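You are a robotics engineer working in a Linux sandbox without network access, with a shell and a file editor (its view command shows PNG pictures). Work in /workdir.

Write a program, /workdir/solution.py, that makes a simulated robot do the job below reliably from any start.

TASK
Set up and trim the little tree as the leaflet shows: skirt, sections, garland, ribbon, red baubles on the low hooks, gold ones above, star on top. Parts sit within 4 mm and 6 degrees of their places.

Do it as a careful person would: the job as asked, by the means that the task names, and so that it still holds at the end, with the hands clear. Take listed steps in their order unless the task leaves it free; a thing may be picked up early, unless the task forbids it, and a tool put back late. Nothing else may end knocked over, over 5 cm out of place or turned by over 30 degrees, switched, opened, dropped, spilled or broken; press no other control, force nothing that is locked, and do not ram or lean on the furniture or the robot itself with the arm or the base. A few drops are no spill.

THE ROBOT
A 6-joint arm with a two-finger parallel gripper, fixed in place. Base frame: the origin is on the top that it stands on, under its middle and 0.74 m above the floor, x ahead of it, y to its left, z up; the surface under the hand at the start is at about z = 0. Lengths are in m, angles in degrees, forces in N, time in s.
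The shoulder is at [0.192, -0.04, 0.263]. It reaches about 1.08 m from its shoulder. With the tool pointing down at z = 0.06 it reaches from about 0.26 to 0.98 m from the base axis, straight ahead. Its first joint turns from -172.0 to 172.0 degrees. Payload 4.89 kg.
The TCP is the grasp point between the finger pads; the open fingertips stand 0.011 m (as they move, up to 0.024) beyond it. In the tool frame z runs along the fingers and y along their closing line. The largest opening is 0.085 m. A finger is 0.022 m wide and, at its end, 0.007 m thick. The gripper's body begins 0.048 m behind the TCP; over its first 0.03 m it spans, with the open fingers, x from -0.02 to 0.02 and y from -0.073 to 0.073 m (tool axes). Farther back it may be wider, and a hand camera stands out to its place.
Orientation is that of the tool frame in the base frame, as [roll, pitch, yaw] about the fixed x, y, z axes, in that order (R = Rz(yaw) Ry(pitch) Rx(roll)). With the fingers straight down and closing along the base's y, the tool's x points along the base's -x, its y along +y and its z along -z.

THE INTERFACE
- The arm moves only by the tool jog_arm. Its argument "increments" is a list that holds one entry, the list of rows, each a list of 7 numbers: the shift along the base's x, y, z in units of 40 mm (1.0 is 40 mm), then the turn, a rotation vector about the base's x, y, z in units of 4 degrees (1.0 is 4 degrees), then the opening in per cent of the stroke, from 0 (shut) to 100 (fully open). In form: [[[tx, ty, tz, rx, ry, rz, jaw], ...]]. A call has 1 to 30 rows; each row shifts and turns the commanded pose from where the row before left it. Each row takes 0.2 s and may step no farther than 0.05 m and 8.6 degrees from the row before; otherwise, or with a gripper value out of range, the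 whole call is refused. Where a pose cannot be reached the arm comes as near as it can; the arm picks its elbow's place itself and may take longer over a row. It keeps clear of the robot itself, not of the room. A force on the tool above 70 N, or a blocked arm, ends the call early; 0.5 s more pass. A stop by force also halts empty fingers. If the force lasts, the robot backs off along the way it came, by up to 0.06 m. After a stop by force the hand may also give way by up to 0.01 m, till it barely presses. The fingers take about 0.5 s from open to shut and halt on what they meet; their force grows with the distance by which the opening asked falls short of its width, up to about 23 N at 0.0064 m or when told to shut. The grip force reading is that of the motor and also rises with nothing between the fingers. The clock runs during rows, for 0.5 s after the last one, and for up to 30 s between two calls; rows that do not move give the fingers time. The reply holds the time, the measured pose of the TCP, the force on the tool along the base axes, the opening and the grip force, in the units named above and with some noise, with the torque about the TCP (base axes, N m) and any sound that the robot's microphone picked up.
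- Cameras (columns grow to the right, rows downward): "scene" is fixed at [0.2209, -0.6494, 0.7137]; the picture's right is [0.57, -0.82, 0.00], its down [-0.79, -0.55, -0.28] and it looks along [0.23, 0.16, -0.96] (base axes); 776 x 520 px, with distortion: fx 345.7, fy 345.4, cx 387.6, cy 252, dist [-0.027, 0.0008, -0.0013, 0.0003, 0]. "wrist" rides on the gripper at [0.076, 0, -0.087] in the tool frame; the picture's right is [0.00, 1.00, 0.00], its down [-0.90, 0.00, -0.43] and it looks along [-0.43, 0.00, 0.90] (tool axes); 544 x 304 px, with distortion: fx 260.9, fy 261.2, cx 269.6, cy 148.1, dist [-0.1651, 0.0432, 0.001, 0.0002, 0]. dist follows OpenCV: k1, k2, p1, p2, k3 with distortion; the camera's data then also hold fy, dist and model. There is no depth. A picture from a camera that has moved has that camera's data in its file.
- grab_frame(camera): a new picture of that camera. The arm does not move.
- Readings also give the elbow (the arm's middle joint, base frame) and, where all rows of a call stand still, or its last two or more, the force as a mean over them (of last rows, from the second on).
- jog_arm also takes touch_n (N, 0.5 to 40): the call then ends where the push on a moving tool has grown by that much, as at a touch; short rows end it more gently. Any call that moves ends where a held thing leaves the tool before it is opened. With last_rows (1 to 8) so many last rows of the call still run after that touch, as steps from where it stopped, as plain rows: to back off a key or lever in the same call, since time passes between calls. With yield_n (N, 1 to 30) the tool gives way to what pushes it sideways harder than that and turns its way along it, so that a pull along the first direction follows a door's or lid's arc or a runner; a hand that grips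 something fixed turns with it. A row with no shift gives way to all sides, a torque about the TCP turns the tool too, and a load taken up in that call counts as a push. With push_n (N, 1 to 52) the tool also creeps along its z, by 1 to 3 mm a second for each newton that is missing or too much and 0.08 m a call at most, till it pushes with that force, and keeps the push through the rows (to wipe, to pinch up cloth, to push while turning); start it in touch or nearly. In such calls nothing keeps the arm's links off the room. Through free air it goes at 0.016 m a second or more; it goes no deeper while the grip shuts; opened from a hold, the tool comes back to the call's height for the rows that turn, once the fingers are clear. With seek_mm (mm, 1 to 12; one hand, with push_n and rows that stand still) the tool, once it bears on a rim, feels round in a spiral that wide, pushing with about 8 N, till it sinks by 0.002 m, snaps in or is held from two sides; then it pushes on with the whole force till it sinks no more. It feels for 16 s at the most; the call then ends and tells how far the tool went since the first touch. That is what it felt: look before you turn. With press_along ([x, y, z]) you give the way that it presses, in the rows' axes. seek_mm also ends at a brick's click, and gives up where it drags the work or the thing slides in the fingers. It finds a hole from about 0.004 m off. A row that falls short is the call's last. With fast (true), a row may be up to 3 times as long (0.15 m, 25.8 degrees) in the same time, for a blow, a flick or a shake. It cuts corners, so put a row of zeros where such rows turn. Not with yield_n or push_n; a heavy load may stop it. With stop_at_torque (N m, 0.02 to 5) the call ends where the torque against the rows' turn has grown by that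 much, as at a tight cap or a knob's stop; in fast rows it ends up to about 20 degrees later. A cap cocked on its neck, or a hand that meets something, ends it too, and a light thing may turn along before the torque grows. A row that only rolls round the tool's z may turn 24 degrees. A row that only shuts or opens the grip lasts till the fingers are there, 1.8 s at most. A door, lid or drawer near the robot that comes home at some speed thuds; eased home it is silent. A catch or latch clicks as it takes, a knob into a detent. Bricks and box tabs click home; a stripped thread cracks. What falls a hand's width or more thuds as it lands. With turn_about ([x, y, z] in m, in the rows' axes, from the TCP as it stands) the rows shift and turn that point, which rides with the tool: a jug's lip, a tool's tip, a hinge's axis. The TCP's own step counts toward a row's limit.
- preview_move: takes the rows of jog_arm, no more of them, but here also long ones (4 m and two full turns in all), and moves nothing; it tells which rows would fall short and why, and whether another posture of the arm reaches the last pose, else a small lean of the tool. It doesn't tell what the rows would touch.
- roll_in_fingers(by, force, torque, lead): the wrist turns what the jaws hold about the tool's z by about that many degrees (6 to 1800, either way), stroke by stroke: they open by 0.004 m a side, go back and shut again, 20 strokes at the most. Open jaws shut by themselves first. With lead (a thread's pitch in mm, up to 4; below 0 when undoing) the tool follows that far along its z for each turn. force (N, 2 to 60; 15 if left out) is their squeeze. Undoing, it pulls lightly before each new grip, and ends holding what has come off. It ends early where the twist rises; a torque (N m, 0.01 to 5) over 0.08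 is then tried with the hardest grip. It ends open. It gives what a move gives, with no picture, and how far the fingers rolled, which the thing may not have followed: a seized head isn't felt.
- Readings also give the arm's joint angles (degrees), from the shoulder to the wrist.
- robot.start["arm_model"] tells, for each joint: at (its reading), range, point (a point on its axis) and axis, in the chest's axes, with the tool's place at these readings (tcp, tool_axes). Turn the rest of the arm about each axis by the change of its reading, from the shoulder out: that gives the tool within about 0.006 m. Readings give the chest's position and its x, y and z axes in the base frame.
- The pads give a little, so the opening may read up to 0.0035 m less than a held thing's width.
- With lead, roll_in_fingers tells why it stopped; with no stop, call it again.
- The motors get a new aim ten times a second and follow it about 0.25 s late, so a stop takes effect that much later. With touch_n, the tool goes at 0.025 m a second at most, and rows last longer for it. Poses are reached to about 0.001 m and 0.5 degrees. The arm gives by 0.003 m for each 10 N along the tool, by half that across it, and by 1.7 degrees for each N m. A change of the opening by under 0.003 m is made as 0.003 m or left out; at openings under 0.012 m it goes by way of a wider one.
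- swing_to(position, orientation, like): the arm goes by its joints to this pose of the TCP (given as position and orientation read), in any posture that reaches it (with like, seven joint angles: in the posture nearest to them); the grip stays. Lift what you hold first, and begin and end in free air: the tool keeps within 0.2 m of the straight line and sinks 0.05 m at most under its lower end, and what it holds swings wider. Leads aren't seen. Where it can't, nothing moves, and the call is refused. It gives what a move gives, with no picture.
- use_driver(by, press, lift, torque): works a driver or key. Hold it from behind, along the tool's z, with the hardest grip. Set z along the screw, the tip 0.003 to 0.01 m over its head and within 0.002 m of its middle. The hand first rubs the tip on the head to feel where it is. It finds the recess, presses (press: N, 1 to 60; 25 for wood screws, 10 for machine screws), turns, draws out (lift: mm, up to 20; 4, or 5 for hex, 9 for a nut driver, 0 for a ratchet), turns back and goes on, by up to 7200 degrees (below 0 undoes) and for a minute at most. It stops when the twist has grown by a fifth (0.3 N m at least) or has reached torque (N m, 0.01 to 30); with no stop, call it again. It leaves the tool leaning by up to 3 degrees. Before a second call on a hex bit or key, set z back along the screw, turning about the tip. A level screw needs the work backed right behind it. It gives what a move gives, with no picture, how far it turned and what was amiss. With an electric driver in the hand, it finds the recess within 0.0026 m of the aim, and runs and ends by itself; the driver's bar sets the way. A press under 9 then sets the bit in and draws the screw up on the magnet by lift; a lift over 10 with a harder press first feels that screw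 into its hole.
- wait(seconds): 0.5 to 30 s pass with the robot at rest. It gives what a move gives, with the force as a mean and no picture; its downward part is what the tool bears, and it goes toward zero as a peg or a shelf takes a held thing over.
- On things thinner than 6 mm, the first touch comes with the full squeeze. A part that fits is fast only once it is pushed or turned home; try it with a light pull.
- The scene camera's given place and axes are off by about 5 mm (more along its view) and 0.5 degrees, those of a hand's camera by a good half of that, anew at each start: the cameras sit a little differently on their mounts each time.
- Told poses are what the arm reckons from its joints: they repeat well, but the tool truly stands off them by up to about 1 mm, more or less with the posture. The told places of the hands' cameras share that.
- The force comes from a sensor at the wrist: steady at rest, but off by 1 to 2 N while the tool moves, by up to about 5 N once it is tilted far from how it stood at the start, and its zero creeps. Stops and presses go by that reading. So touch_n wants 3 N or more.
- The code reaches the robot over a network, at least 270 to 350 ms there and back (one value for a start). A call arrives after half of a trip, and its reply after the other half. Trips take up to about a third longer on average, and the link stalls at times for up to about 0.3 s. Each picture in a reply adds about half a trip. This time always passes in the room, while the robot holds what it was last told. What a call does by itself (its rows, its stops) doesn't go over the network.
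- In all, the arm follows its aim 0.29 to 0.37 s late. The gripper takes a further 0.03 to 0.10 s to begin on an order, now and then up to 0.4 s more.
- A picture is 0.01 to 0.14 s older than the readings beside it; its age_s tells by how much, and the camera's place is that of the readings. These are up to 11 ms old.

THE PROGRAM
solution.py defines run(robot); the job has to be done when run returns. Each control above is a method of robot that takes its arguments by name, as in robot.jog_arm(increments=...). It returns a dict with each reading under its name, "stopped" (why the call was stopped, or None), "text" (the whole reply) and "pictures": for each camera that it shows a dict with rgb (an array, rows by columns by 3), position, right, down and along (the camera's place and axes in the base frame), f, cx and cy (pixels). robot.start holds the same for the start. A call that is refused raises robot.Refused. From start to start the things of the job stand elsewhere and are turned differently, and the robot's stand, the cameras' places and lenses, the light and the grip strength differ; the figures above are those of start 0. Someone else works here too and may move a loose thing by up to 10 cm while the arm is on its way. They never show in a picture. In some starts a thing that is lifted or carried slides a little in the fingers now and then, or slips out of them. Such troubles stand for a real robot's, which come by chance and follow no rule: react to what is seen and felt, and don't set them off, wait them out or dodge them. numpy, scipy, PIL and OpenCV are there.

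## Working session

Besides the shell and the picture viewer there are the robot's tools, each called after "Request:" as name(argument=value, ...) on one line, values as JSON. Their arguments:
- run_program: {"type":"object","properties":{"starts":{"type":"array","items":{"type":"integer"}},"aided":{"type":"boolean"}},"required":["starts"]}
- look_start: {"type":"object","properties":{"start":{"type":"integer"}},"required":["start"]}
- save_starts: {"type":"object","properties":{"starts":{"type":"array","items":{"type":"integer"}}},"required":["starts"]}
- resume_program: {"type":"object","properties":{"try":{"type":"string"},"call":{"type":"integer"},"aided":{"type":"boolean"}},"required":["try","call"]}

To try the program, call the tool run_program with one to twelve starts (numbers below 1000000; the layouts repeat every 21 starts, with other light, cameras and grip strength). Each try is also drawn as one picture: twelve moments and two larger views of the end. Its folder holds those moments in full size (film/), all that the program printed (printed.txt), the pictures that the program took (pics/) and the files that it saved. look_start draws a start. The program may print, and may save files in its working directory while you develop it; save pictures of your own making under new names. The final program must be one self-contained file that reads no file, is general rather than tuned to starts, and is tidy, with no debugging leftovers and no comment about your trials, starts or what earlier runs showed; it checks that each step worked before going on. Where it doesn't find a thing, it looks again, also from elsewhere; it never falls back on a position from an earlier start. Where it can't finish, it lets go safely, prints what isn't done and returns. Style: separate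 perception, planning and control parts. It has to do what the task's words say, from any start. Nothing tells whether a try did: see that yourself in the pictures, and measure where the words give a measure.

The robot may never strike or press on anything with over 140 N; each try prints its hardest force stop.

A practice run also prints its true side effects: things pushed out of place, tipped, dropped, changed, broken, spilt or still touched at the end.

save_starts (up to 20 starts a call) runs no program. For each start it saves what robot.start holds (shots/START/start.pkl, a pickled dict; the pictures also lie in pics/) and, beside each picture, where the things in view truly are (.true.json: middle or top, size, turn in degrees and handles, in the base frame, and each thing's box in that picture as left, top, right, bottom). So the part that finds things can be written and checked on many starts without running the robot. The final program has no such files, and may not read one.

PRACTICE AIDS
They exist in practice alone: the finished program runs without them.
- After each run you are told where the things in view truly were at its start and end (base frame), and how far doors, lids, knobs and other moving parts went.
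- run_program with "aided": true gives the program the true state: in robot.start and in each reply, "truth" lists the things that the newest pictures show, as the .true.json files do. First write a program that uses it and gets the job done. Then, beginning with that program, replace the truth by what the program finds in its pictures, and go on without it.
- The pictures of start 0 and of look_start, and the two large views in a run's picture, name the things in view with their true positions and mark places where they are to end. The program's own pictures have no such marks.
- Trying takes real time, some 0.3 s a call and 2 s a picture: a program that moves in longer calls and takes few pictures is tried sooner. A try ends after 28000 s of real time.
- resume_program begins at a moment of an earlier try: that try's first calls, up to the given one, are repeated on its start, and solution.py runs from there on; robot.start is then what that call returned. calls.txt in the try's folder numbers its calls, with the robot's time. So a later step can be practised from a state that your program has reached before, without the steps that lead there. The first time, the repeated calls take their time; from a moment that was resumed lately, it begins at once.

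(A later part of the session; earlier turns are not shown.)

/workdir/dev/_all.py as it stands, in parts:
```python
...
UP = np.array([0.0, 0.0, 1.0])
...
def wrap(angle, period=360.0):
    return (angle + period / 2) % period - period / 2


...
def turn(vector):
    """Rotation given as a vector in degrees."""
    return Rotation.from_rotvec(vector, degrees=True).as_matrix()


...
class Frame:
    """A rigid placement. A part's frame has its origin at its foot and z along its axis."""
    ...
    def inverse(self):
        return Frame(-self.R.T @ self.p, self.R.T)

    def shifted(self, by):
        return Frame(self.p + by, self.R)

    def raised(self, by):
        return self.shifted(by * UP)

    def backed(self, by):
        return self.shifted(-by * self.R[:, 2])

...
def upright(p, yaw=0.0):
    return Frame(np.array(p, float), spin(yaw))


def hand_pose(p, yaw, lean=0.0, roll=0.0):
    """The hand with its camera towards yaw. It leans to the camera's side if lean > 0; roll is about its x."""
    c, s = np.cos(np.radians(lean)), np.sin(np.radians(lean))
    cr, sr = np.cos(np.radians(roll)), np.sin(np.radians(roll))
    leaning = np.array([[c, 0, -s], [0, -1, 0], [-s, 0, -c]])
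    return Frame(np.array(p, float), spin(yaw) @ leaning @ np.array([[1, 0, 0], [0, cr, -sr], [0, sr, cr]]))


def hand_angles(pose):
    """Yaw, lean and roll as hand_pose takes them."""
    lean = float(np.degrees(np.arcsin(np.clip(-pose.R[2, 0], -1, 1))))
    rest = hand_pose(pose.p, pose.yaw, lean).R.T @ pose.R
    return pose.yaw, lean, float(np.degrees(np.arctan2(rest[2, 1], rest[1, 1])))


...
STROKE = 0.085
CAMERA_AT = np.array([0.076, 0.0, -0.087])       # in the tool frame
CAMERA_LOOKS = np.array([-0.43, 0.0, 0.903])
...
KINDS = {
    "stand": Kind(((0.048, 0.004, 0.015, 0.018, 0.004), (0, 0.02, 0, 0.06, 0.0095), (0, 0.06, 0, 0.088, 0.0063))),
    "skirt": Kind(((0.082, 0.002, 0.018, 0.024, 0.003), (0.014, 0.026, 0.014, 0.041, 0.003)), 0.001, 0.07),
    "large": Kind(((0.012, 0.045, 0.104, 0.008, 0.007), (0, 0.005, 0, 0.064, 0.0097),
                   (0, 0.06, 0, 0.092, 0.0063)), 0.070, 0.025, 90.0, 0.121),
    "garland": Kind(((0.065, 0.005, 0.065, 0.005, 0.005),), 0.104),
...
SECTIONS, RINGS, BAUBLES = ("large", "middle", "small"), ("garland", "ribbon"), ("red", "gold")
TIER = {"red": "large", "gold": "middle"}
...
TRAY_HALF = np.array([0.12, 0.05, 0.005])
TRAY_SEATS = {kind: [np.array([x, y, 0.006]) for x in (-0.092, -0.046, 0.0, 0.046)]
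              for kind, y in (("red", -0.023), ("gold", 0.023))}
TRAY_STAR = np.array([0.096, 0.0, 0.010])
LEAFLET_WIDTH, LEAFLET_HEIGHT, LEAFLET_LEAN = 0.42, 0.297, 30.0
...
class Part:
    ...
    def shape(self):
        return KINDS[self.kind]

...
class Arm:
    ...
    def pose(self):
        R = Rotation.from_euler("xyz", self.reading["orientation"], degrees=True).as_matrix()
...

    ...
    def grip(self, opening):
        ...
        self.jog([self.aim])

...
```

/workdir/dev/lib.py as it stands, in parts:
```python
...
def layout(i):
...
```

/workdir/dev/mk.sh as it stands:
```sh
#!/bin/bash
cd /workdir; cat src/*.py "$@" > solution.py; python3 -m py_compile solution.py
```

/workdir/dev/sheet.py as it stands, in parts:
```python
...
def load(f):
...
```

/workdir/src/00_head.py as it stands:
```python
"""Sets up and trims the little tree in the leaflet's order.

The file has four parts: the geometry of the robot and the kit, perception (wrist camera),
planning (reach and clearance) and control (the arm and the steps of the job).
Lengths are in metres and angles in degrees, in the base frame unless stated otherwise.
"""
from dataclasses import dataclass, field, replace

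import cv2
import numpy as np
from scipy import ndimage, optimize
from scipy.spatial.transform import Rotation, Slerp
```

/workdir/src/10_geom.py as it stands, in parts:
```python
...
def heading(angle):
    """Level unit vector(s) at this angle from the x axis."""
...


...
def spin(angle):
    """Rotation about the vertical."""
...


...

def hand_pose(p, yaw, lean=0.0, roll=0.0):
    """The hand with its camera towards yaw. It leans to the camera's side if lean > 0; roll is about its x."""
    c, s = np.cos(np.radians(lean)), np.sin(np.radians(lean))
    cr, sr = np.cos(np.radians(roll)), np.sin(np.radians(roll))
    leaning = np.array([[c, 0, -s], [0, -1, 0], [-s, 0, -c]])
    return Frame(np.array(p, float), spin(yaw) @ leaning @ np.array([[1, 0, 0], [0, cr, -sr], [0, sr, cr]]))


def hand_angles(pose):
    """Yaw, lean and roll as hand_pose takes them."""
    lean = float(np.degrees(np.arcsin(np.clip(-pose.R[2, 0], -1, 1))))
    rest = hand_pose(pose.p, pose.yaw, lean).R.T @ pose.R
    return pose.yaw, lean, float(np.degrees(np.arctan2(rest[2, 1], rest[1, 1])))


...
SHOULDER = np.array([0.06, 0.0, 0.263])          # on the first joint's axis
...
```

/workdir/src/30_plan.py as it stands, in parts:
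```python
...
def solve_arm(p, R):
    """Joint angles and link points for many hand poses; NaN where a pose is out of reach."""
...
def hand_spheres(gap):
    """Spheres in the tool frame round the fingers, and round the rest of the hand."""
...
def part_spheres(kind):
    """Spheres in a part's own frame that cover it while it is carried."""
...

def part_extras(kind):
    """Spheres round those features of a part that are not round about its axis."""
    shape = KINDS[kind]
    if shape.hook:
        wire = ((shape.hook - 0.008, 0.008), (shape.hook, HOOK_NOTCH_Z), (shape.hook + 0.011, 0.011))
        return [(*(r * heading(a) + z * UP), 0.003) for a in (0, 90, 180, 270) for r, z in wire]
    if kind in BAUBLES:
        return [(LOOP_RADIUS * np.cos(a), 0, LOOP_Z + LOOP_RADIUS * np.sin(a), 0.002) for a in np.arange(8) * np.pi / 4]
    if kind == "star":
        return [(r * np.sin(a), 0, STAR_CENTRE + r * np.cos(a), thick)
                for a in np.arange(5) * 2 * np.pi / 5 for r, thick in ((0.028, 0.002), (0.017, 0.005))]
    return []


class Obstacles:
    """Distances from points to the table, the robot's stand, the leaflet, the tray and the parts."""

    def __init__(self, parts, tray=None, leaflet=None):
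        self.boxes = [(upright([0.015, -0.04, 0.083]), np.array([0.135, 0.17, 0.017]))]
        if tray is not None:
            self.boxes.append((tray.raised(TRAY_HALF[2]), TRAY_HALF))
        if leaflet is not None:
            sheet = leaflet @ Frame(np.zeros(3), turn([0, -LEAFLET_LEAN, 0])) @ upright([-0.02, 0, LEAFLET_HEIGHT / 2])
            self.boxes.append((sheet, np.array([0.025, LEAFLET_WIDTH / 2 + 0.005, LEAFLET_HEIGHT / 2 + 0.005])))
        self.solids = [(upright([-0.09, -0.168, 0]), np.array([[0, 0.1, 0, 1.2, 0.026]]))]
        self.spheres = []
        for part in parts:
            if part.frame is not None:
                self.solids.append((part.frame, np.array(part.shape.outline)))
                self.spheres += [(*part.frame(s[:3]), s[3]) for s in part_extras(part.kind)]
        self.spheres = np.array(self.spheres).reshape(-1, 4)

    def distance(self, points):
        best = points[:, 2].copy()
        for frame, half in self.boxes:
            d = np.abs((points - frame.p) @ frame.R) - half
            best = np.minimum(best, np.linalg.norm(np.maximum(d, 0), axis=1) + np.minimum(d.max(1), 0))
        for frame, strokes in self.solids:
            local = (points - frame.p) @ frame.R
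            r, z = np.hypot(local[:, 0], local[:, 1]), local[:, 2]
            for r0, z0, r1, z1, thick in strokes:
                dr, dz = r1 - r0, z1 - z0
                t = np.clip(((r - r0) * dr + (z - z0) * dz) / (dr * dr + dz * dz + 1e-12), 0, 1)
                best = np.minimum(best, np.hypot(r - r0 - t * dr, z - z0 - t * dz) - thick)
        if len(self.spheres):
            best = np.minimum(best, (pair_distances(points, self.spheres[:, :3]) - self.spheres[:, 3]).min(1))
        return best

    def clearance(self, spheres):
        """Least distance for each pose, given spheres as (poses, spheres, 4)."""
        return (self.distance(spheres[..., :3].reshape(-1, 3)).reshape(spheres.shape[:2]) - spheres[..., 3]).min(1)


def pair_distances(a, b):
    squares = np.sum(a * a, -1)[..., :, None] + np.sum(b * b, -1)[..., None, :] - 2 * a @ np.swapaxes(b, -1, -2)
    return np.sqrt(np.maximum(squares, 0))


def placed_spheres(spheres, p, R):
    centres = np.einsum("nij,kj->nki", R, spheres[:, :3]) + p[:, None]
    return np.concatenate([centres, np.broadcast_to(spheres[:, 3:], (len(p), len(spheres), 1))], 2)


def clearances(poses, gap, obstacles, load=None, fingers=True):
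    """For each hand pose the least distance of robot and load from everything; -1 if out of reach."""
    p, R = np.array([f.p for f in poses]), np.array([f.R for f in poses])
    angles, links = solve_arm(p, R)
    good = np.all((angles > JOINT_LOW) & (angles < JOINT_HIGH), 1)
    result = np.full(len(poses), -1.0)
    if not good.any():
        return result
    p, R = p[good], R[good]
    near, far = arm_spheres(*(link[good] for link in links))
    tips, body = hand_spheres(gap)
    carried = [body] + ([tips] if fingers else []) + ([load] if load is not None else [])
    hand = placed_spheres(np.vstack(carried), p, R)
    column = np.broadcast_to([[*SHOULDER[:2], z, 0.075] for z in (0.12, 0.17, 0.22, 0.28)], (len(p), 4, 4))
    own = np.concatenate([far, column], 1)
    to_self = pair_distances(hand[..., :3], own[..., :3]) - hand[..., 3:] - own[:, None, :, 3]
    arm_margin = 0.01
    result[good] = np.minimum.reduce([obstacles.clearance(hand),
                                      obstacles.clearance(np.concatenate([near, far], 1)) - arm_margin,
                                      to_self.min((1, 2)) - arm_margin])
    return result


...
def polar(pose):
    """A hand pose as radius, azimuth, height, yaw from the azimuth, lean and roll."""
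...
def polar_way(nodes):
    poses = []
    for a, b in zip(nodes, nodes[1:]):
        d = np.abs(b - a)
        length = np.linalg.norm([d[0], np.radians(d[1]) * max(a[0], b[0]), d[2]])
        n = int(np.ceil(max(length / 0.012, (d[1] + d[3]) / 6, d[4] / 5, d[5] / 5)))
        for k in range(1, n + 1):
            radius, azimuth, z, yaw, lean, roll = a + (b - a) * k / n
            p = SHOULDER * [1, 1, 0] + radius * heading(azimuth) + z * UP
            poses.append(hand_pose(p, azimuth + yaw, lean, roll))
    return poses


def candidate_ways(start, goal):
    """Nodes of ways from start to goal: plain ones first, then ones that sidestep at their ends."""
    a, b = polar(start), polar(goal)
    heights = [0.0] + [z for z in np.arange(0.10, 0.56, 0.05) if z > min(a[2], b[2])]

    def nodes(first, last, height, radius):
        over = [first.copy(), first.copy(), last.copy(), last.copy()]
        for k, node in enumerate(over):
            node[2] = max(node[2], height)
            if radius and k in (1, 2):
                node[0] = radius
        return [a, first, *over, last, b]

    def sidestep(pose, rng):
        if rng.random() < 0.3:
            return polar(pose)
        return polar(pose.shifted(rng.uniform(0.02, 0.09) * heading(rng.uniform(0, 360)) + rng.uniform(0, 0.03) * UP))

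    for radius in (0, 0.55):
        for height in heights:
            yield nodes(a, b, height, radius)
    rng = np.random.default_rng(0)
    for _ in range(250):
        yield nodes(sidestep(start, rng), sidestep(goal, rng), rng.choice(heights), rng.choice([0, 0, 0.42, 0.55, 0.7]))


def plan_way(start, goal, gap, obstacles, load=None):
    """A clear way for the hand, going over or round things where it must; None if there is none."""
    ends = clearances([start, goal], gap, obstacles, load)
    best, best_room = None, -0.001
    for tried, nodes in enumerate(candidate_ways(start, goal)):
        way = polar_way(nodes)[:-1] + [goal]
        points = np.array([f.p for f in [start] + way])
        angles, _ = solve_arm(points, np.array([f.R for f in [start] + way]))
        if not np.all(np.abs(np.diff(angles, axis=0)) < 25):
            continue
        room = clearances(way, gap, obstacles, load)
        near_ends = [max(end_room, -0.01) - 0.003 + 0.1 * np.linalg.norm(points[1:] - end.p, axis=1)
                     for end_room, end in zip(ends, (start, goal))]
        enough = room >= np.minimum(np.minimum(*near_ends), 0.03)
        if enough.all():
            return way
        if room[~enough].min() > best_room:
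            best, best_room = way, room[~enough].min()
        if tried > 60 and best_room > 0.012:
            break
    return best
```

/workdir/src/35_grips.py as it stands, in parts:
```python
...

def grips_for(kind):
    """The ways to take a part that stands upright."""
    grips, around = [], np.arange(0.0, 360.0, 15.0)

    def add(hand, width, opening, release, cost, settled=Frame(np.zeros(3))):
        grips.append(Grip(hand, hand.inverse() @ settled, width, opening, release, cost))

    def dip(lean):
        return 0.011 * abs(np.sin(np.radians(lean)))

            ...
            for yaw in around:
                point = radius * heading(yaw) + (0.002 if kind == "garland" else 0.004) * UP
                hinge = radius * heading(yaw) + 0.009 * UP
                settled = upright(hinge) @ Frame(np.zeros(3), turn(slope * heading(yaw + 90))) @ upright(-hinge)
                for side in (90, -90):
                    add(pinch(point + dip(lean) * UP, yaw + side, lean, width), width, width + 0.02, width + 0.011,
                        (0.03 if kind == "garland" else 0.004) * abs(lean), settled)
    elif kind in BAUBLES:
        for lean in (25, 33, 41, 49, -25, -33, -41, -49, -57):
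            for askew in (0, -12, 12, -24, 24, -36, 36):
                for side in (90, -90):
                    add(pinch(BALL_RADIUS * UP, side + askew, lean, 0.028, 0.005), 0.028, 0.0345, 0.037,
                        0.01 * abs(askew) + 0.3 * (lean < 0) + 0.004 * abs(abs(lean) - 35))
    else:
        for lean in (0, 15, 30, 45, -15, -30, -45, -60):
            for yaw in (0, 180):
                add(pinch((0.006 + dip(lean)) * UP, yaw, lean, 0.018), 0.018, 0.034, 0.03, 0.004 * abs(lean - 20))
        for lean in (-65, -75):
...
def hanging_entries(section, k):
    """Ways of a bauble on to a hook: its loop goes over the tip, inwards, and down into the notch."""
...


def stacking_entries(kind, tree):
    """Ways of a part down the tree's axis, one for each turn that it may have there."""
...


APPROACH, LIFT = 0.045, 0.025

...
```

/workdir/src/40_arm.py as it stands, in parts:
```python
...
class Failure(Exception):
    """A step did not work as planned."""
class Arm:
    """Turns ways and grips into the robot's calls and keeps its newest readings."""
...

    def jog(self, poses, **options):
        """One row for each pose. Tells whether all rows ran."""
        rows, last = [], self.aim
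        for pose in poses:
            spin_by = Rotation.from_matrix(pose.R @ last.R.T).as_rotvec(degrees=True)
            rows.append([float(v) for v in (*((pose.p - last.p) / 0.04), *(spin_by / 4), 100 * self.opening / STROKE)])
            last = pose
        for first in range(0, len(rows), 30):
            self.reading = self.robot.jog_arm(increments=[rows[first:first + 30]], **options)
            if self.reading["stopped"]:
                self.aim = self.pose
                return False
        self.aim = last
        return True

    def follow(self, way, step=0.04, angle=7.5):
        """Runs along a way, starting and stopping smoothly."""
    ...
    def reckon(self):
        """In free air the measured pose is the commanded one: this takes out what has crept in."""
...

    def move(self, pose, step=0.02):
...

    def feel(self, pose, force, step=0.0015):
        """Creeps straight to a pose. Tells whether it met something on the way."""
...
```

```bash
cd /workdir; python3 - <<'E'
import pickle
s=pickle.load(open('shots/1/start.pkl','rb')); print(s['arm_model']['range'])
s=open('src/30_plan.py').read()
a=s.index("class Obstacles:"); b=s.index("def pair_distances")
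s=s[:a]+'''class Obstacles:
    """Distances, up to FAR, from spheres to the table, the robot's stand, the leaflet, the tray and the parts."""
    FAR = 0.05

    def __init__(self, parts, tray=None, leaflet=None):
        self.boxes = [(upright([0.015, -0.04, 0.083]), np.array([0.141, 0.176, 0.023]))]
        if tray is not None:
            self.boxes.append((tray.raised(TRAY_HALF[2]), TRAY_HALF))
        if leaflet is not None:
            sheet = leaflet @ Frame(np.zeros(3), turn([0, -LEAFLET_LEAN, 0])) @ upright([-0.02, 0, LEAFLET_HEIGHT / 2])
            self.boxes.append((sheet, np.array([0.025, LEAFLET_WIDTH / 2 + 0.005, LEAFLET_HEIGHT / 2 + 0.005])))
        self.posts = [(-0.09, -0.168, 0.026)]
        self.parts = [part for part in parts if part.frame is not None]

    def clearance(self, spheres):
        """Least distance for each pose, given spheres as (poses, spheres, 4)."""
        points, radii = spheres[..., :3].reshape(-1, 3), spheres[..., 3].ravel()
        best = points[:, 2].copy()
        for frame, half in self.boxes:
            d = np.abs((points - frame.p) @ frame.R) - half
            outside = np.maximum(d, 0)
            best = np.minimum(best, np.sqrt(np.einsum("ij,ij->i", outside, outside)) + np.minimum(d.max(1), 0))
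        for x, y, radius in self.posts:
            best = np.minimum(best, np.hypot(points[:, 0] - x, points[:, 1] - y) - radius)
        room = np.minimum((best - radii).reshape(spheres.shape[:2]).min(1), self.FAR)
        return np.minimum.reduce([room] + [part_clearance(part, spheres) for part in self.parts])


def part_clearance(part, spheres):
    """Least distance from one part for each pose, given spheres as (poses, spheres, 4)."""
    strokes, extras = np.array(part.shape.outline), np.array(part_extras(part.kind)).reshape(-1, 4)
    size = max(np.hypot(strokes[:, 0:4:2], strokes[:, 1:4:2]).max(), np.linalg.norm(extras[:, :3], axis=1).max(initial=0))
    offsets = spheres[..., :3] - part.frame.p
    near = np.einsum("nki,nki->nk", offsets, offsets) < (size + spheres[..., 3] + Obstacles.FAR) ** 2
    local = offsets[near] @ part.frame.R
    r, z = np.hypot(local[:, 0], local[:, 1]), local[:, 2]
    best = (pair_distances(local, extras[:, :3]) - extras[:, 3]).min(1, initial=1.0)
    for r0, z0, r1, z1, thick in strokes:
        dr, dz = r1 - r0, z1 - z0
        t = np.clip(((r - r0) * dr + (z - z0) * dz) / (dr * dr + dz * dz + 1e-12), 0, 1)
        best = np.minimum(best, np.hypot(r - r0 - t * dr, z - z0 - t * dz) - thick)
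    distances = np.full(near.shape, Obstacles.FAR)
    distances[near] = best - spheres[..., 3][near]
    return distances.min(1)


'''+s[b:]
s=s.replace("def part_extras(kind):","@cache\ndef part_extras(kind):")
s=s.replace('''def placed_spheres(spheres, p, R):
    centres = np.einsum("nij,kj->nki", R, spheres[:, :3]) + p[:, None]''','''def stacked(poses):
    return np.array([f.p for f in poses]), np.array([f.R for f in poses])


def placed_spheres(spheres, p, R):
    centres = spheres[:, :3] @ np.swapaxes(R, 1, 2) + p[:, None]''')
s=s.replace("    p, R = np.array([f.p for f in poses]), np.array([f.R for f in poses])\n    angles, links","    p, R = stacked(poses)\n    angles, links")
s=s.replace("def clearances(poses, gap, obstacles, load=None, fingers=True):","def clearances(poses, gap, obstacles, load=None):")
s=s.replace('''    carried = [body] + ([tips] if fingers else []) + ([load] if load is not None else [])
    hand = placed_spheres(np.vstack(carried), p, R)''','''    hand = placed_spheres(np.vstack([body, tips] + ([] if load is None else [load])), p, R)''')
s=s.replace('''    to_self = pair_distances(hand[..., :3], own[..., :3]) - hand[..., 3:] - own[:, None, :, 3]''','''    bulk = np.delete(hand, np.s_[len(body):len(body) + len(tips)], 1)
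    to_self = pair_distances(bulk[..., :3], own[..., :3]) - bulk[..., 3:] - own[:, None, :, 3]''')
s=s.replace('''        points = np.array([f.p for f in [start] + way])
        angles, _ = solve_arm(points, np.array([f.R for f in [start] + way]))''','''        points, turns = stacked([start] + way)
        angles, _ = solve_arm(points, turns)''')
s=s.replace('''        if rng.random() < 0.3:
            return polar(pose)
''','''        if rng.random() < 0.5:
            return polar(pose.backed(rng.choice([0.0, 0.03, 0.06, 0.1])))
''')
open('src/30_plan.py','w').write(s)
s=open('src/00_head.py').read()
s=s.replace("from dataclasses import dataclass, field, replace\n","from dataclasses import dataclass, field, replace\nfrom functools import cache\n")
open('src/00_head.py','w').write(s)
s=open('src/35_grips.py').read()
s=s.replace('''        for lean in (25, 33, 41, 49, -25, -33, -41, -49, -57):
            for askew in (0, -12, 12, -24, 24, -36, 36):''','''        for lean in (26, 33, 41, 49, -26, -33, -41, -49, -57, -65):
            for askew in (0, -15, 15, -30, 30, -45, 45):''')
s=s.replace("def grips_for(kind):","@cache\ndef grips_for(kind):")
a=s.index("APPROACH, LIFT")
s=s[:a]+'''APPROACH = 0.045


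def risk(room):
    """What a clearance costs: nothing when it is ample, without limit when things overlap."""
    return np.where(room < -0.003, np.inf, 2 * np.exp(-np.maximum(room, -0.003) / 0.004) + np.exp(-np.abs(room) / 0.02))


def leaving_poses(kind, hand):
    """The way on which the hand takes a part from where it rests."""
    if kind in BAUBLES:
        return [hand.raised(0.009), hand.raised(0.009).backed(0.025)]
    return [hand.raised(0.008), hand.raised(0.03 if kind == "star" else 0.02)]


def placing_poses(entry, held):
    """The hand's way in with a part, and its way out again."""
    hands = [frame @ held.inverse() for frame in entry]
    return hands + [hands[-1].backed(APPROACH / 2), hands[-1].backed(APPROACH)]


def rooms(groups, gap, obstacles, spots=(), loads=None):
    """The least clearance in each of several equally long groups of hand poses.

    Column 0 is that from the obstacles; one more column follows for each of the parts in spots.
    """
    poses = [pose for group in groups for pose in group]
    columns = [clearances(poses, gap, obstacles)]
    if spots:
        hand = placed_spheres(np.vstack(hand_spheres(gap)), *stacked(poses))
        columns += [part_clearance(spot, hand) for spot in spots]
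    least = np.stack(columns, 1).reshape(len(groups), -1, len(columns)).min(1)
    if loads is not None:
        least = np.minimum(least, np.stack([obstacles.clearance(loads)] + [part_clearance(s, loads) for s in spots], 1))
    return least


def taking_rooms(part, grips, obstacles, spots=()):
    hands = [part.frame @ grip.hand for grip in grips]
    groups = [[hand.backed(APPROACH), hand.backed(APPROACH / 2), hand] + leaving_poses(part.kind, hand) for hand in hands]
    loads = placed_spheres(part_spheres(part.kind), *stacked([g[-1] @ grip.held for g, grip in zip(groups, grips)]))
    return rooms(groups, grips[0].opening, obstacles, spots, loads)


def placing_costs(entries, held, release, obstacles):
    return risk(rooms([placing_poses(entry, held) for entry in entries], release, obstacles)[:, 0])


def rank_grips(part, entries, obstacles, count=6):
    """The best grips for a part: the hand is clear both where it takes it and where it sets it."""
    grips = grips_for(part.kind)
    costs = risk(taking_rooms(part, grips, obstacles)[:, 0]) + [grip.cost for grip in grips]
    ranked = []
    for k in np.argsort(costs):
        if np.isinf(costs[k]) or (len(ranked) >= count and costs[k] > ranked[count - 1][0]):
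            break
        cost = costs[k] + placing_costs(entries, grips[k].held, grips[k].release, obstacles).min()
        if np.isfinite(cost):
            ranked = sorted(ranked + [(cost, grips[k])], key=lambda item: item[0])
    return [grip for _, grip in ranked[:count]]


def plan_hanging(baubles, section, hooks, obstacles):
    """The cost and the best order of (bauble, hook) pairs. The obstacles leave these baubles out."""
    grips = grips_for(baubles[0].kind)
    entries = [hanging_entries(section, k) for k in hooks]
    spots = baubles + [Part("", baubles[0].kind, pair[0][-1]) for pair in entries]
    taking = [taking_rooms(bauble, grips, obstacles, spots) for bauble in baubles]
    hanging = [rooms([placing_poses(pair[int(grip.hand.R[1, 2] < 0)], grip.held)[::2] for grip in grips],
                     grips[0].release, obstacles, spots) for pair in entries]
    own = np.array([grip.cost for grip in grips])

    @cache
    def best(left, free):
        if not left or not free:
            return 0.0, ()
        options = []
        for b in left:
            present = [0] + [1 + k for k in left - {b}] + [1 + len(baubles) + k for k in range(len(hooks)) if k not in free]
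            for h in free:
                cost = np.min(own + risk(taking[b][:, present].min(1)) + risk(hanging[h][:, present].min(1)))
                later, order = best(left - {b}, free - {h})
                options.append((1.001 * min(cost, 50.0) + later, ((b, h),) + order))
        return min(options)

    cost, order = best(frozenset(range(len(baubles))), frozenset(range(len(hooks))))
    return cost, [(baubles[b], hooks[h]) for b, h in order]


def trimming_cost(tree, parts, tray, leaflet):
    """How hard it will be to hang all baubles on the tree if it stands and is turned like this."""
    built = {kind: Part(kind, kind, tree.raised(KINDS[kind].seat)) for kind in ("skirt",) + SECTIONS + RINGS}
    total = 0.0
    for kind, waiting in (("red", ("gold", "star")), ("gold", ("star",))):
        others = list(built.values()) + [part for part in parts if part.kind in waiting]
        if kind == "gold":
            others += [Part("", "red", hanging_entries(built["large"], k)[0][-1]) for k in range(4)]
        baubles = [part for part in parts if part.kind == kind and part.frame is not None]
        if baubles:
            total += plan_hanging(baubles, built[TIER[kind]], range(4), Obstacles(others, tray, leaflet))[0]
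    return total
'''
open('src/35_grips.py','w').write(s)
E
cat > dev/t_plan.py <<'E'
exec(open('/workdir/dev/lib.py').read())
import time,sys
for i in map(int,sys.argv[1:]):
    t=time.time(); P,tray=layout(i); leaf=upright([0.11,-0.76,0])
    C={y:trimming_cost(upright(P['stand'].frame.p*[1,1,0],y),P.values(),tray,leaf) for y in np.arange(0,90,10.)}
    yaw=min(C,key=C.get); tree=upright(P['stand'].frame.p*[1,1,0],yaw)
    out=[f'{i} yaw {yaw} {np.round(list(C.values())).astype(int)} ({time.time()-t:.0f}s)']
    free={'red':[0,1,2,3],'gold':[0,1,2,3]}
    for nm in ['skirt','large','garland','middle','ribbon','small']+['red']*4+['gold']*4+['star']:
        if nm in BAUBLES:
            B=[p for p in P.values() if p.kind==nm and not p.fitted]
            p,k=plan_hanging(B,P[TIER[nm]],free[nm],Obstacles([q for q in P.values() if q not in B],tray,leaf))[1][0]
            free[nm].remove(k); E=hanging_entries(P[TIER[nm]],k); tag=f'{p.name[0]}{p.name[-1]}>{k}'
        else: p=P[nm]; E=stacking_entries(p.kind,tree); tag=nm[:3]
        ob=Obstacles([q for q in P.values() if q is not p],tray,leaf)
        r=rank_grips(p,E,ob)
        if r:
            g=r[0]; h=p.frame@g.hand; a=taking_rooms(p,[g],ob)[0,0]; b=rooms([placing_poses(e,g.held) for e in E],g.release,ob).max()
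            ang=hand_angles(g.hand if p.kind in BAUBLES+('star',) else h)
            if p.kind in BAUBLES+('star','ribbon'): out.append(f'{tag} {ang[0]:.0f}/{ang[1]:.0f} {a*1000:.0f},{b*1000:.0f}')
        else: out.append(tag+' NONE')
        p.frame=E[0][-1] if p.kind in BAUBLES else tree@upright(p.shape.seat*UP); p.fitted=True
    print('|'.join(out),f'{time.time()-t:.0f}s',flush=True)
E
export OMP_NUM_THREADS=1; (python3 dev/t_plan.py 0 2 3 8 9 > /tmp/a.txt & python3 dev/t_plan.py 10 13 14 15 19 > /tmp/b.txt; wait); cat /tmp/a.txt /tmp/b.txt
```

```text
[[-170.0, 170.0], [-95.0, 112.0], [0.0, 0.0], [2.0, 164.0], [-66.0, 273.0], [-170.0, 170.0], [-175.0, 175.0]]
0 yaw 50.0 [25 25 25 25 25 25 25 26 26] (8s)|rib 173/-35 5,1|r1>0 90/33 1,15|r2>2 90/33 1,15|r3>1 -90/33 1,15|r4>3 -90/26 2,8|g1>0 90/26 2,13|g2>1 90/26 2,13|g3>3 -90/26 2,13|g4>2 -120/41 0,9|sta 180/30 8,11 15s
2 yaw 40.0 [27 27 27 27 27 28 29 29 27] (7s)|rib -154/-35 5,1|r1>3 90/26 2,8|r2>2 105/26 2,6|r3>0 -90/33 1,15|r4>1 -90/26 2,8|g2>1 -90/26 2,13|g1>2 120/26 2,-0|g3>3 -90/26 2,13|g4>0 -120/41 0,9|sta 0/-45 1,11 12s
3 yaw 50.0 [30 28 28 28 26 26 27 27 29] (6s)|rib -128/35 5,1|r1>0 -90/33 1,15|r2>1 90/26 2,7|r3>2 105/26 2,6|r4>3 -105/26 2,6|g1>2 90/26 2,13|g2>1 90/26 2,13|g3>3 -90/26 2,13|g4>0 -120/41 0,9|sta 0/-45 6,11 12s
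8 yaw 10.0 [26 26 27 28 26 27 27 27 27] (6s)|rib 103/-35 5,1|r2>3 90/-26 2,2|r3>0 -90/33 1,11|r1>2 105/-26 2,3|r4>1 -90/33 1,15|g1>0 90/-26 2,12|g2>1 -90/26 2,13|g3>2 -90/26 2,13|g4>3 -120/41 0,9|sta 90/-65 2,8 12s
9 yaw 20.0 [28 28 27 28 28 29 31 28 28] (6s)|rib 18/45 0,1|r3>0 -90/33 1,14|r1>2 -90/-26 2,2|r2>3 -75/33 1,11|r4>1 -105/26 2,6|g2>0 -90/26 2,13|g1>3 -60/33 1,5|g3>2 -90/26 2,13|g4>1 -120/41 0,9|sta 90/-65 2,8 11s
10 yaw 40.0 [27 27 26 26 25 26 27 27 27] (7s)|rib 68/35 5,1|r2>0 -90/33 1,15|r1>2 -60/33 1,4|r3>1 -90/26 2,7|r4>3 -90/33 1,15|g2>3 -90/26 2,13|g1>2 -90/26 1,13|g3>0 -90/26 2,13|g4>1 -120/41 0,9|sta 0/-45 3,11 14s
13 yaw 30.0 [30 29 29 28 28 29 33 72 29] (6s)|rib 155/-35 5,1|r2>2 90/-26 2,2|r4>1 -75/26 2,6|r3>3 -90/33 1,15|r1>0 135/-57 -1,9|g1>3 90/-26 2,12|g2>1 -90/26 2,13|g3>2 -90/26 2,13|g4>0 -120/41 0,9|sta 90/-65 2,8 12s
14 yaw 10.0 [31 30 33 32 78 32 74 31 31] (7s)|rib 102/-35 5,1|r3>3 90/-41 0,15|r2>2 120/-26 2,-1|r1>0 135/-57 -1,9|r4>1 -90/26 2,8|g3>1 -90/26 2,13|g1>0 90/26 1,13|g2>2 105/26 2,7|g4>3 -120/41 0,9|sta 180/15 7,11 13s
15 yaw 0.0 [25 25 25 25 25 25 25 26 25] (6s)|rib 140/-35 5,1|r2>1 -90/33 1,15|r3>3 -90/33 1,15|r1>2 -75/26 2,6|r4>0 -90/33 1,15|g1>0 -90/26 2,13|g2>1 -90/26 2,13|g3>2 -90/26 2,13|g4>3 -120/41 0,9|sta 90/-65 2,8 12s
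19 yaw 10.0 [27 27 28 32 29 32 30 33 27] (7s)|rib -26/35 5,1|r3>0 -90/33 1,11|r1>2 90/26 0,8|r2>3 -75/-26 2,3|r4>1 -90/26 2,8|g3>0 -90/26 2,11|g4>3 -120/41 0,9|g1>1 105/26 1,7|g2>2 90/-26 2,12|sta 90/-65 2,8 13s
```

```bash
cd /workdir; python3 - <<'E'
s=open('src/30_plan.py').read()
s=s.replace("def __init__(self, parts, tray=None, leaflet=None):\n","def __init__(self, parts, tray=None, leaflet=None, ground=0.0):\n        self.ground = ground\n")
s=s.replace("best = points[:, 2].copy()\n        for frame, half","best = points[:, 2] - self.ground\n        for frame, half")
s+='''

def viewing_poses(target, distance, obstacles, yaws, leans):
    """Clear hand poses from which the camera sees the target above the fingers."""
    sight = CAMERA_AT + distance * turn([0, 6, 0]) @ CAMERA_LOOKS
    poses = [hand_pose(target, yaw, lean) for yaw in yaws for lean in leans]
    poses = [pose.shifted(-pose.R @ sight) for pose in poses]
    return [pose for pose, room in zip(poses, clearances(poses, STROKE, obstacles)) if room > 0.015]


def effort(a, b):
    """Roughly how far the hand has to go between two poses, in metres."""
    d = polar(b) - polar(a)
    return float(np.linalg.norm(b.p - a.p) + 0.002 * (abs(d[1] + d[3]) + abs(d[4]) + abs(d[5])))
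'''
open('src/30_plan.py','w').write(s)
s=open('src/40_arm.py').read()
s=s.replace('''    def jog(self, poses, **options):
        """One row for each pose. Tells whether all rows ran."""
        rows, last = [], self.aim
        for pose in poses:
            spin_by = Rotation.from_matrix(pose.R @ last.R.T).as_rotvec(degrees=True)
            rows.append([float(v) for v in (*((pose.p - last.p) / 0.04), *(spin_by / 4), 100 * self.opening / STROKE)])
            last = pose
        for first''','''    def rows(self, poses):
        rows = []
        for last, pose in zip([self.aim] + poses, poses):
            spin_by = Rotation.from_matrix(pose.R @ last.R.T).as_rotvec(degrees=True)
            rows.append([float(v) for v in (*((pose.p - last.p) / 0.04), *(spin_by / 4), 100 * self.opening / STROKE)])
        return rows

    def can_follow(self, poses):
        """Whether the robot itself finds all of these poses (30 at most) in reach, one after the other."""
        try:
            return "fall short" not in self.robot.preview_move(increments=[self.rows(poses)])["text"]
        except self.robot.Refused:
            return False

    def jog(self, poses, **options):
        """One row for each pose. Tells whether all rows ran."""
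        rows = self.rows(poses)
        for first''').replace("        self.aim = last\n","        self.aim = poses[-1]\n")
open('src/40_arm.py','w').write(s)
E
cat > dev/a2.py <<'E'
import pickle
np.set_printoptions(precision=4,suppress=True,linewidth=220)
ZC={'large':0.0465,'middle':0.0435,'small':0.0495,'garland':0.005,'red':0.028,'gold':0.028}
class Dev:
    def __init__(s, robot):
        s.arm = Arm(robot); s.n = 0; s.ground=0.25
        s.parts = {}; s.leaflet = None; s.tray = None; s.last=[]; s.held=None
        s.update(robot.start['truth'])
    def things(s):
        for t in s.last:
            ks = [k for k in KINDS if k in t['name'].split()]
            if ks: yield ks[0], t
    def update(s, T):
        s.last=T or []
        for k,t in s.things():
            if k in BAUBLES: continue
            f=upright(np.array(t['centre']) - ZC.get(k, t['size'][2]/2) * UP, t['yaw'])
            p=s.parts.setdefault(k, Part(k, k))
            if p.frame is not None and p is not s.held and np.linalg.norm(p.frame.p-f.p)>0.004: print('   !! MOVED',k,p.frame.p,f.p,t['yaw'],t['tilt'],'t',s.arm.reading['t'])
            if p is not s.held: p.frame=f
        if s.tray is None and 'star' in s.parts:
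            f = s.parts['star'].frame; s.tray = upright(f.p - f.R @ TRAY_STAR, f.yaw)
            for k in BAUBLES:
                for j, seat in enumerate(TRAY_SEATS[k]): s.parts[f'{k}{j+1}'] = Part(f'{k}{j+1}', k, s.tray @ upright(seat))
        for k,t in s.things():
            if k in BAUBLES and s.tray is not None:
                c=np.array(t['centre'])-0.028*UP; B=[p for p in s.parts.values() if p.kind==k and p is not s.held]
                p=min(B,key=lambda p:np.linalg.norm(p.frame.p-c)); d=np.linalg.norm(p.frame.p-c)
                if d<0.015 and not p.fitted:
                    if d>0.003 or t['tilt']>3: print('   !! NUDGED',p.name,round(d,4),t['tilt'])
                    p.frame=upright(c,t['yaw'])
    def snap(s, tag, held=None):
        r = s.arm.robot.grab_frame(camera='wrist'); d = dict(r['pictures']['wrist']); l = s.arm.reading
        d.update(truth=r.get('truth'), tcp=l['position'], ori=l['orientation'], gap=l['finger_gap'], held=None if held is None else (held.p,held.R),
                 parts={n:(p.kind,p.frame.p,p.frame.R,p.fitted) for n,p in s.parts.items()})
        s.n += 1; pickle.dump(d, open(f'p{s.n:03d}_{tag}.pkl', 'wb')); s.update(r.get('truth'))
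    def show(s, tag, part, frame):
        c=frame(ZC.get(part.kind,{'skirt':0.022,'ribbon':0.009,'star':0.039}.get(part.kind))*UP)
        T=sorted([t for k,t in s.things() if k==part.kind],key=lambda t:np.linalg.norm(t['centre']-c))
        if not T: print('  ',tag,'unseen'); return
        t=T[0]; print('  ',tag,'off',np.round(1000*(t['centre']-c)),'yaw',round(wrap(t['yaw']-frame.yaw,part.shape.period or 360)),'tilt',t['tilt'],'exp',round(frame.tilt),'gap',s.arm.gap)
        return t
    def say(s, tag):
        l = s.arm.reading
        print('  ',tag, 't', l['t'], l['position'], 'F', l['wrist_force'], 'gap', l['finger_gap'], l['stopped'], [x for x in l['text'].split('\n')[10:] if 'chest' not in x and 'joints allow' not in x])
    def obs(s, *skip):
        return Obstacles([p for p in s.parts.values() if p not in skip], s.tray, s.leaflet, s.ground)
    def travel(s, goal, load=None):
        way = plan_way(s.arm.pose, goal, max(s.arm.gap,s.arm.opening), s.obs(s.held), load)
        if way is None: raise Failure('no way')
        if not s.arm.follow(way): s.say('!! STOPPED'); s.snap('stopped'); raise Failure('stopped')
        if np.linalg.norm(s.arm.pose.p - goal.p) > 0.0015: s.say('!! short '+str(s.arm.pose.p - goal.p)); s.arm.reckon(); s.arm.move(goal)
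        s.arm.reckon()
    def view(s, tag, target, distance, yaw, lean):
        P=viewing_poses(np.array(target), distance, s.obs(), yaw+np.arange(-180,180,15), np.arange(-30,41,10))
        if not P: print('!! no view',tag); return
        g=min(P,key=lambda f:abs(wrap(f.yaw-yaw))+2*abs(hand_angles(f)[1]-lean)); s.travel(g); s.snap(tag)

def load_of(kind, in_hand):
    sp = part_spheres(kind); sp[:, :3] = in_hand(sp[:, :3]); return sp

def survey(d):
    arm=d.arm
    arm.move(arm.pose.raised(max(0,0.37-arm.pose.p[2])),0.04)
    for y in (-0.8,-0.45,-0.1): d.view('survey',[0.33,y,0],0.48,180,-10)
    for y in (-0.55,-0.75): d.view('leaflet',[0.05,y,0.08],0.5,0,15)
    d.ground=0; d.leaflet=upright([0.12,-0.72,0])
    st=d.parts['stand'].frame.p
    for yaw in (0,90,180,-120): d.view('calib',st,0.25,yaw,0)

def fit(d,part,E):
    arm=d.arm; print(part.name,'t',arm.reading['t'])
    for attempt in range(3):
        G=rank_grips(part,E,d.obs(part))
        if not G: raise Failure('no grip')
        f0=part.frame
        for g in G:
            hand=part.frame@g.hand
            way=plan_way(arm.pose,hand.backed(APPROACH),g.opening,d.obs())
            if way is None: print('   no way'); continue
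            sub=[way[int(i)] for i in np.linspace(0,len(way)-1,20)]
            if arm.can_follow(sub+[hand.backed(0.02),hand]+leaving_poses(part.kind,hand)): break
            print('   preview refused',np.round(hand_angles(hand)))
        print('   grip',np.round(hand_angles(hand)),np.round(hand_angles(g.hand)))
        arm.opening=g.opening
        far=hand.backed(0.11)
        if clearances([far],g.opening,d.obs())[0]>0.005: d.travel(far); d.snap(part.name+'_far')
        if np.linalg.norm(part.frame.p-f0.p)>0.004: continue
        d.travel(hand.backed(APPROACH)); d.snap(part.name+'_pre')
        if np.linalg.norm(part.frame.p-f0.p)<0.004: break
    hand=part.frame@g.hand
    arm.move(hand.backed(0.02))
    if arm.feel(hand,5): d.say('!! touch on approach')
    arm.grip(0); d.held=part; held=g.held
    if not arm.follow(leaving_poses(part.kind,hand),0.01): d.say('!! stopped lifting')
    arm.reckon(); d.snap(part.name+'_held',held); d.show('held',part,arm.pose@held)
    if arm.gap<0.5*g.width: d.say('!! empty'); raise Failure('empty')
    costs=placing_costs(E,held,g.release,d.obs(part))+[0.1*effort(arm.pose,e[0]@held.inverse()) for e in E]
    e=E[int(np.argmin(costs))]; H=[f@held.inverse() for f in e]
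    d.travel(H[0],load_of(part.kind,held)); d.snap(part.name+'_over',held); d.show('over',part,arm.pose@held)
    if part.kind in BAUBLES:
        arm.follow(H[1:],0.004); d.say('threaded'); d.snap(part.name+'_low',held); d.show('low',part,arm.pose@held)
    elif part.kind in RINGS:
        arm.move(H[-1].raised(0.01),0.01); hit=arm.feel(H[-1],4); d.say('low'); d.snap(part.name+'_low',held); d.show('low',part,arm.pose@held)
    else:
        arm.move(H[-1].raised(part.shape.sleeve+0.004),0.005); hit=arm.feel(H[-1].raised(-0.003),6); d.say(f'seat {arm.pose.p[2]-H[-1].p[2]:.4f}')
    arm.grip(g.release); arm.move(arm.aim.backed(APPROACH),0.008); arm.reckon()
    part.frame=e[-1].raised(-0.005 if part.kind in RINGS else 0); part.fitted=True
    d.snap(part.name+'_done'); d.held=None; d.show('done',part,part.frame)

def run(robot):
    d = Dev(robot); arm = d.arm; P = d.parts
    try:
        survey(d)
        C={y:trimming_cost(upright(P['stand'].frame.p*[1,1,0],y),P.values(),d.tray,d.leaflet) for y in np.arange(0,90,10.)}
        yaw=min(C,key=C.get); print('yaw',yaw)
        free={'red':[0,1,2,3],'gold':[0,1,2,3]}
        for nm in ['skirt','large','garland','middle','ribbon','small']+['red']*4+['gold']*4+['star']:
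            tree=upright(P['stand'].frame.p*[1,1,0],yaw)
            if nm in BAUBLES:
                sec=Part('',TIER[nm],tree.raised(KINDS[TIER[nm]].seat))
                B=[p for p in P.values() if p.kind==nm and not p.fitted]
                p,k=plan_hanging(B,sec,free[nm],d.obs(*B))[1][0]; free[nm].remove(k)
                fit(d,p,hanging_entries(sec,k))
            else: fit(d,P[nm],stacking_entries(nm,tree))
            if nm in ('skirt','large','garland','middle','ribbon','small'): d.view(nm+'_check',P[nm].frame.p,0.27,arm.pose.yaw,10)
        for y in (0,120): d.view('end',tree.p+0.13*UP,0.36,y,20)
    except Failure as e:
        print('FAILED',e); d.held=None; arm.reckon(); arm.move(arm.pose.raised(0.03)); d.view('fail',arm.pose.p*[1,1,0],0.4,arm.pose.yaw,-10)
E
dev/mk.sh dev/a2.py
```

```text
(no output)
```

Request:
run_program(starts=[1], aided=true)

```text
start 1: the program ran to its end; ended at 145 s after 64 calls; force stops 0; side effects: none; picture: runs/010_start1/film.png
truly, at the start (base frame, m): little tree stand middle [0.313, -0.498, 0.047], turned 68.0 degrees; mini red bauble middle [0.255, -0.326, 0.034], turned 88.0 degrees; mini red bauble middle [0.257, -0.281, 0.034], turned 88.0 degrees; large tree section middle [0.304, -0.911, 0.047], turned 99.0 degrees; mini red bauble middle [0.259, -0.235, 0.034], turned 88.0 degrees; mini red bauble middle [0.26, -0.189, 0.034], turned 88.0 degrees; small tree section middle [0.456, -0.054, 0.05], turned 88.0 degrees; mini gold bauble middle [0.209, -0.325, 0.034], turned 88.0 degrees; mini gold bauble middle [0.211, -0.279, 0.034], turned 88.0 degrees; wired bead garland middle [0.231, -0.659, 0.005], turned 91.0 degrees; mini gold bauble middle [0.213, -0.233, 0.034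], turned 88.0 degrees; mini gold bauble middle [0.214, -0.187, 0.034], turned 88.0 degrees; middle tree section middle [0.43, -0.266, 0.044], turned 90.0 degrees; wired ribbon hoop middle [0.293, -0.023, 0.009], turned 82.0 degrees; star topper middle [0.239, -0.138, 0.049], turned 88.0 degrees; little tree skirt middle [0.408, -0.669, 0.022], turned 91.0 degrees
truly, at the end (base frame, m): little tree stand middle [0.313, -0.498, 0.047], turned 68.0 degrees; mini red bauble middle [0.255, -0.326, 0.034], turned 88.0 degrees; mini red bauble middle [0.257, -0.281, 0.034], turned 88.0 degrees; large tree section middle [0.314, -0.498, 0.117], turned 134.0 degrees; mini red bauble middle [0.259, -0.235, 0.034], turned 88.0 degrees; mini red bauble middle [0.26, -0.189, 0.034], turned 88.0 degrees; small tree section middle [0.456, -0.054, 0.05], turned 88.0 degrees; mini gold bauble middle [0.209, -0.325, 0.034], turned 88.0 degrees; mini gold bauble middle [0.211, -0.279, 0.034], turned 88.0 degrees; wired bead garland middle [0.171, -0.754, 0.005], turned -144.0 degrees; mini gold bauble middle [0.213, -0.233, 0.034], turned 88.0 degrees; mini gold bauble middle [0.214, -0.187, 0.034], turned 88.0 degrees; middle tree section middle [0.43, -0.266, 0.044], turned 90.0 degrees; wired ribbon hoop middle [0.293, -0.023, 0.009], turned 82.0 degrees; star topper middle [0.239, -0.138, 0.049], turned 88.0 degrees; little tree skirt middle [0.313, -0.498, 0.023], turned 85.0 degrees
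!! no view survey
!! no view survey
!! no view survey
!! no view leaflet
!! no view leaflet
   !! short [-0.0014 -0.0001 -0.0007] t 8.7 [0.3189, -0.4981, 0.1481] F [0.3, 0.2, -0.1] gap 0.0851 None []
yaw 40.0
skirt t 24.1
   grip [91. 15. -0.] [ 0. 15.  0.]
   held off [1. 1. 0.] yaw 0 tilt 0 exp 0 gap 0.0336
   over off [ 0.  1. -0.] yaw 0 tilt 0 exp 0 gap 0.0336
   seat 0.0006 t 71.5 [0.3131, -0.4928, 0.0558] F [1.1, -0.5, 1.1] gap 0.0336 stopped in row 22: the force on the tool changed by as much as was asked; the commanded pose now lies on the row's line, as far along as the tool got ["stopped in row 22: the force on the tool changed by as much as was asked; the commanded pose now lies on the row's line, as far along as the tool got"]
   done off [0. 0. 0.] yaw 0 tilt 0 exp 0 gap 0.0508
large t 78.5
   grip [159.  15.  -0.] [60. 15. -0.]
   held off [ 1.  0. -1.] yaw 0 tilt 0 exp 0 gap 0.0189
   over off [ 0. -0. -1.] yaw 0 tilt 1 exp 0 gap 0.0189
   seat 0.0008 t 109.5 [0.3066, -0.4989, 0.153] F [1.1, 1.5, -0.4] gap 0.0189 stopped in row 21: the force on the tool changed by as much as was asked; the commanded pose now lies on the row's line, as far along as the tool got ["stopped in row 21: the force on the tool changed by as much as was asked; the commanded pose now lies on the row's line, as far along as the tool got"]
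   done off [0. 0. 1.] yaw 0 tilt 0 exp 0 gap 0.0373
garland t 116.5
   grip [-134.   -0.    0.] [135.  -0.   0.]
   held off [ 2. -1. -2.] yaw 0 tilt 0 exp 0 gap 0.0113
   !! STOPPED t 139.1 [0.3176, -0.6503, 0.3997] F [0.1, -0.5, -0.1] gap 0.0 stopped in row 15: the held thing left the tool; the commanded pose is now the measured one ['heard: thud', 'stopped in row 15: the held thing left the tool; the commanded pose is now the measured one']
FAILED stopped
   !! MOVED garland [ 0.231 -0.659  0.   ] [ 0.171 -0.754  0.   ] -144.0 180 t 144.2
```

```bash
cd /workdir; python3 - <<'E'
s=open('src/30_plan.py').read()
s=s.replace("best = points[:, 2] - self.ground\n","best = points[:, 2].copy()\n")
s=s.replace("result[good] = np.minimum.reduce([obstacles.clearance(hand),","result[good] = np.minimum.reduce([obstacles.clearance(hand), (hand[..., 2] - hand[..., 3]).min(1) - obstacles.ground,")
a=s.index("def candidate_ways"); b=s.index("def viewing_poses")
s=s[:a]+'''def candidate_ways(start, goal):
    """Nodes of ways from start to goal, the shortest first. They rise, swing wide or sidestep at their ends."""
    a, b = polar(start), polar(goal)
    heights = [0.0] + [z for z in np.arange(0.08, 0.56, 0.04) if z > min(a[2], b[2])]
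    rng = np.random.default_rng(0)

    def nodes(first, last, height, radius):
        over = [first.copy(), first.copy(), last.copy(), last.copy()]
        for k, node in enumerate(over):
            node[2] = max(node[2], height)
            if radius and k in (1, 2):
                node[0] = radius
        return np.array([a, first, *over, last, b])

    def sidestep(pose):
        if rng.random() < 0.5:
            return polar(pose.backed(rng.choice([0.0, 0.0, 0.03, 0.06, 0.1])))
        return polar(pose.shifted(rng.uniform(0.02, 0.09) * heading(rng.uniform(0, 360)) + rng.uniform(0, 0.02) * UP))

    def length(way):
        return np.linalg.norm(np.diff(way, axis=0)[:, :3] * [1, np.radians(a[0] + b[0]) / 2, 1], axis=1).sum()

    ways = [nodes(a, b, height, radius) for height in heights for radius in (0, 0.55)]
    ways += [nodes(sidestep(start), sidestep(goal), rng.choice(heights), rng.choice([0, 0, 0, 0.35, 0.42, 0.55, 0.7]))
             for _ in range(400)]
    return sorted(ways, key=length)


def plan_way(start, goal, gap, obstacles, load=None):
    """A clear way for the hand, going over or round things where it must; None if there is none."""
    ends = clearances([start, goal], gap, obstacles, load)

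    def lack(way):
        """By how much the way comes too near to things; it may be as near as its ends are, close to them."""
        points = np.array([pose.p for pose in way])
        wanted = np.minimum(*[max(room, -0.01) - 0.002 + 0.12 * np.linalg.norm(points - end.p, axis=1)
                              for room, end in zip(ends, (start, goal))])
        room = clearances(way, gap, obstacles, load)
        short = np.minimum(wanted, 0.025) - room
        return np.inf if np.any((short > 0) & (room < 0)) else short.max()

    best, least = None, np.inf
    for nodes in candidate_ways(start, goal):
        way = polar_way(nodes)[:-1] + [goal]
        angles, _ = solve_arm(*stacked([start] + way))
        if not np.all(np.abs(np.diff(angles, axis=0)) < 25) or lack(way[::4]) >= least:
            continue
        short = lack(way)
        if short <= 0:
            return way
        if short < least:
            best, least = way, short
    return best


'''+s[b:]
s=s.replace('''    poses = []
    for a, b in zip(nodes, nodes[1:]):''','''    steps = []
    for a, b in zip(nodes, nodes[1:]):''').replace('''        for k in range(1, n + 1):
            radius, azimuth, z, yaw, lean, roll = a + (b - a) * k / n
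            p = SHOULDER * [1, 1, 0] + radius * heading(azimuth) + z * UP
            poses.append(hand_pose(p, azimuth + yaw, lean, roll))
    return poses
''','''        steps += [a + (b - a) * k / n for k in range(1, n + 1)]
    radius, azimuth, z, yaw, lean, roll = np.array(steps or nodes).T
    points = SHOULDER * [1, 1, 0] + radius[:, None] * heading(azimuth) + z[:, None] * UP
    return [Frame(p, R) for p, R in zip(points, hand_turns(azimuth + yaw, lean, roll))]
''')
open('src/30_plan.py','w').write(s)
s=open('src/10_geom.py').read()
a=s.index("def hand_pose"); b=s.index("def hand_angles")
s=s[:a]+'''def hand_turns(yaw, lean, roll):
    return Rotation.from_euler("ZYX", np.stack([yaw, lean, roll + 180.0], -1), degrees=True).as_matrix()


def hand_pose(p, yaw, lean=0.0, roll=0.0):
    """The hand with its camera towards yaw. It leans to the camera's side if lean > 0; roll is about its x."""
    return Frame(np.array(p, float), hand_turns(yaw, lean, roll))


'''+s[b:]
open('src/10_geom.py','w').write(s)
E
cat > dev/t.py <<'E'
exec(open('/workdir/dev/lib.py').read())
f=hand_pose([0,0,0],30,20,10); print(f.R, hand_angles(f))
c,s=np.cos(np.radians(20)),np.sin(np.radians(20)); cr,sr=np.cos(np.radians(10)),np.sin(np.radians(10))
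print(spin(30)@np.array([[c,0,-s],[0,-1,0],[-s,0,-c]])@np.array([[1,0,0],[0,cr,-sr],[0,sr,cr]]))
E
python3 dev/t.py; cat runs/010_start1/calls.txt | tail -12 | tr '\n' ';'
```

```text
[[ 0.8138  0.441  -0.3785]
 [ 0.4698 -0.8826 -0.018 ]
 [-0.342  -0.1632 -0.9254]] (29.999999999999996, 19.999999999999996, 10.000000000000016)
[[ 0.8138  0.441  -0.3785]
 [ 0.4698 -0.8826 -0.018 ]
 [-0.342  -0.1632 -0.9254]]
53 124.0 s jog_arm;54 124.3 s grab_frame;55 126.6 s jog_arm;56 130.5 s jog_arm;57 132.0 s jog_arm;58 134.2 s jog_arm;59 134.6 s grab_frame;60 139.1 s jog_arm;61 139.4 s grab_frame;62 141.7 s jog_arm;63 144.2 s jog_arm;64 144.5 s grab_frame;
```

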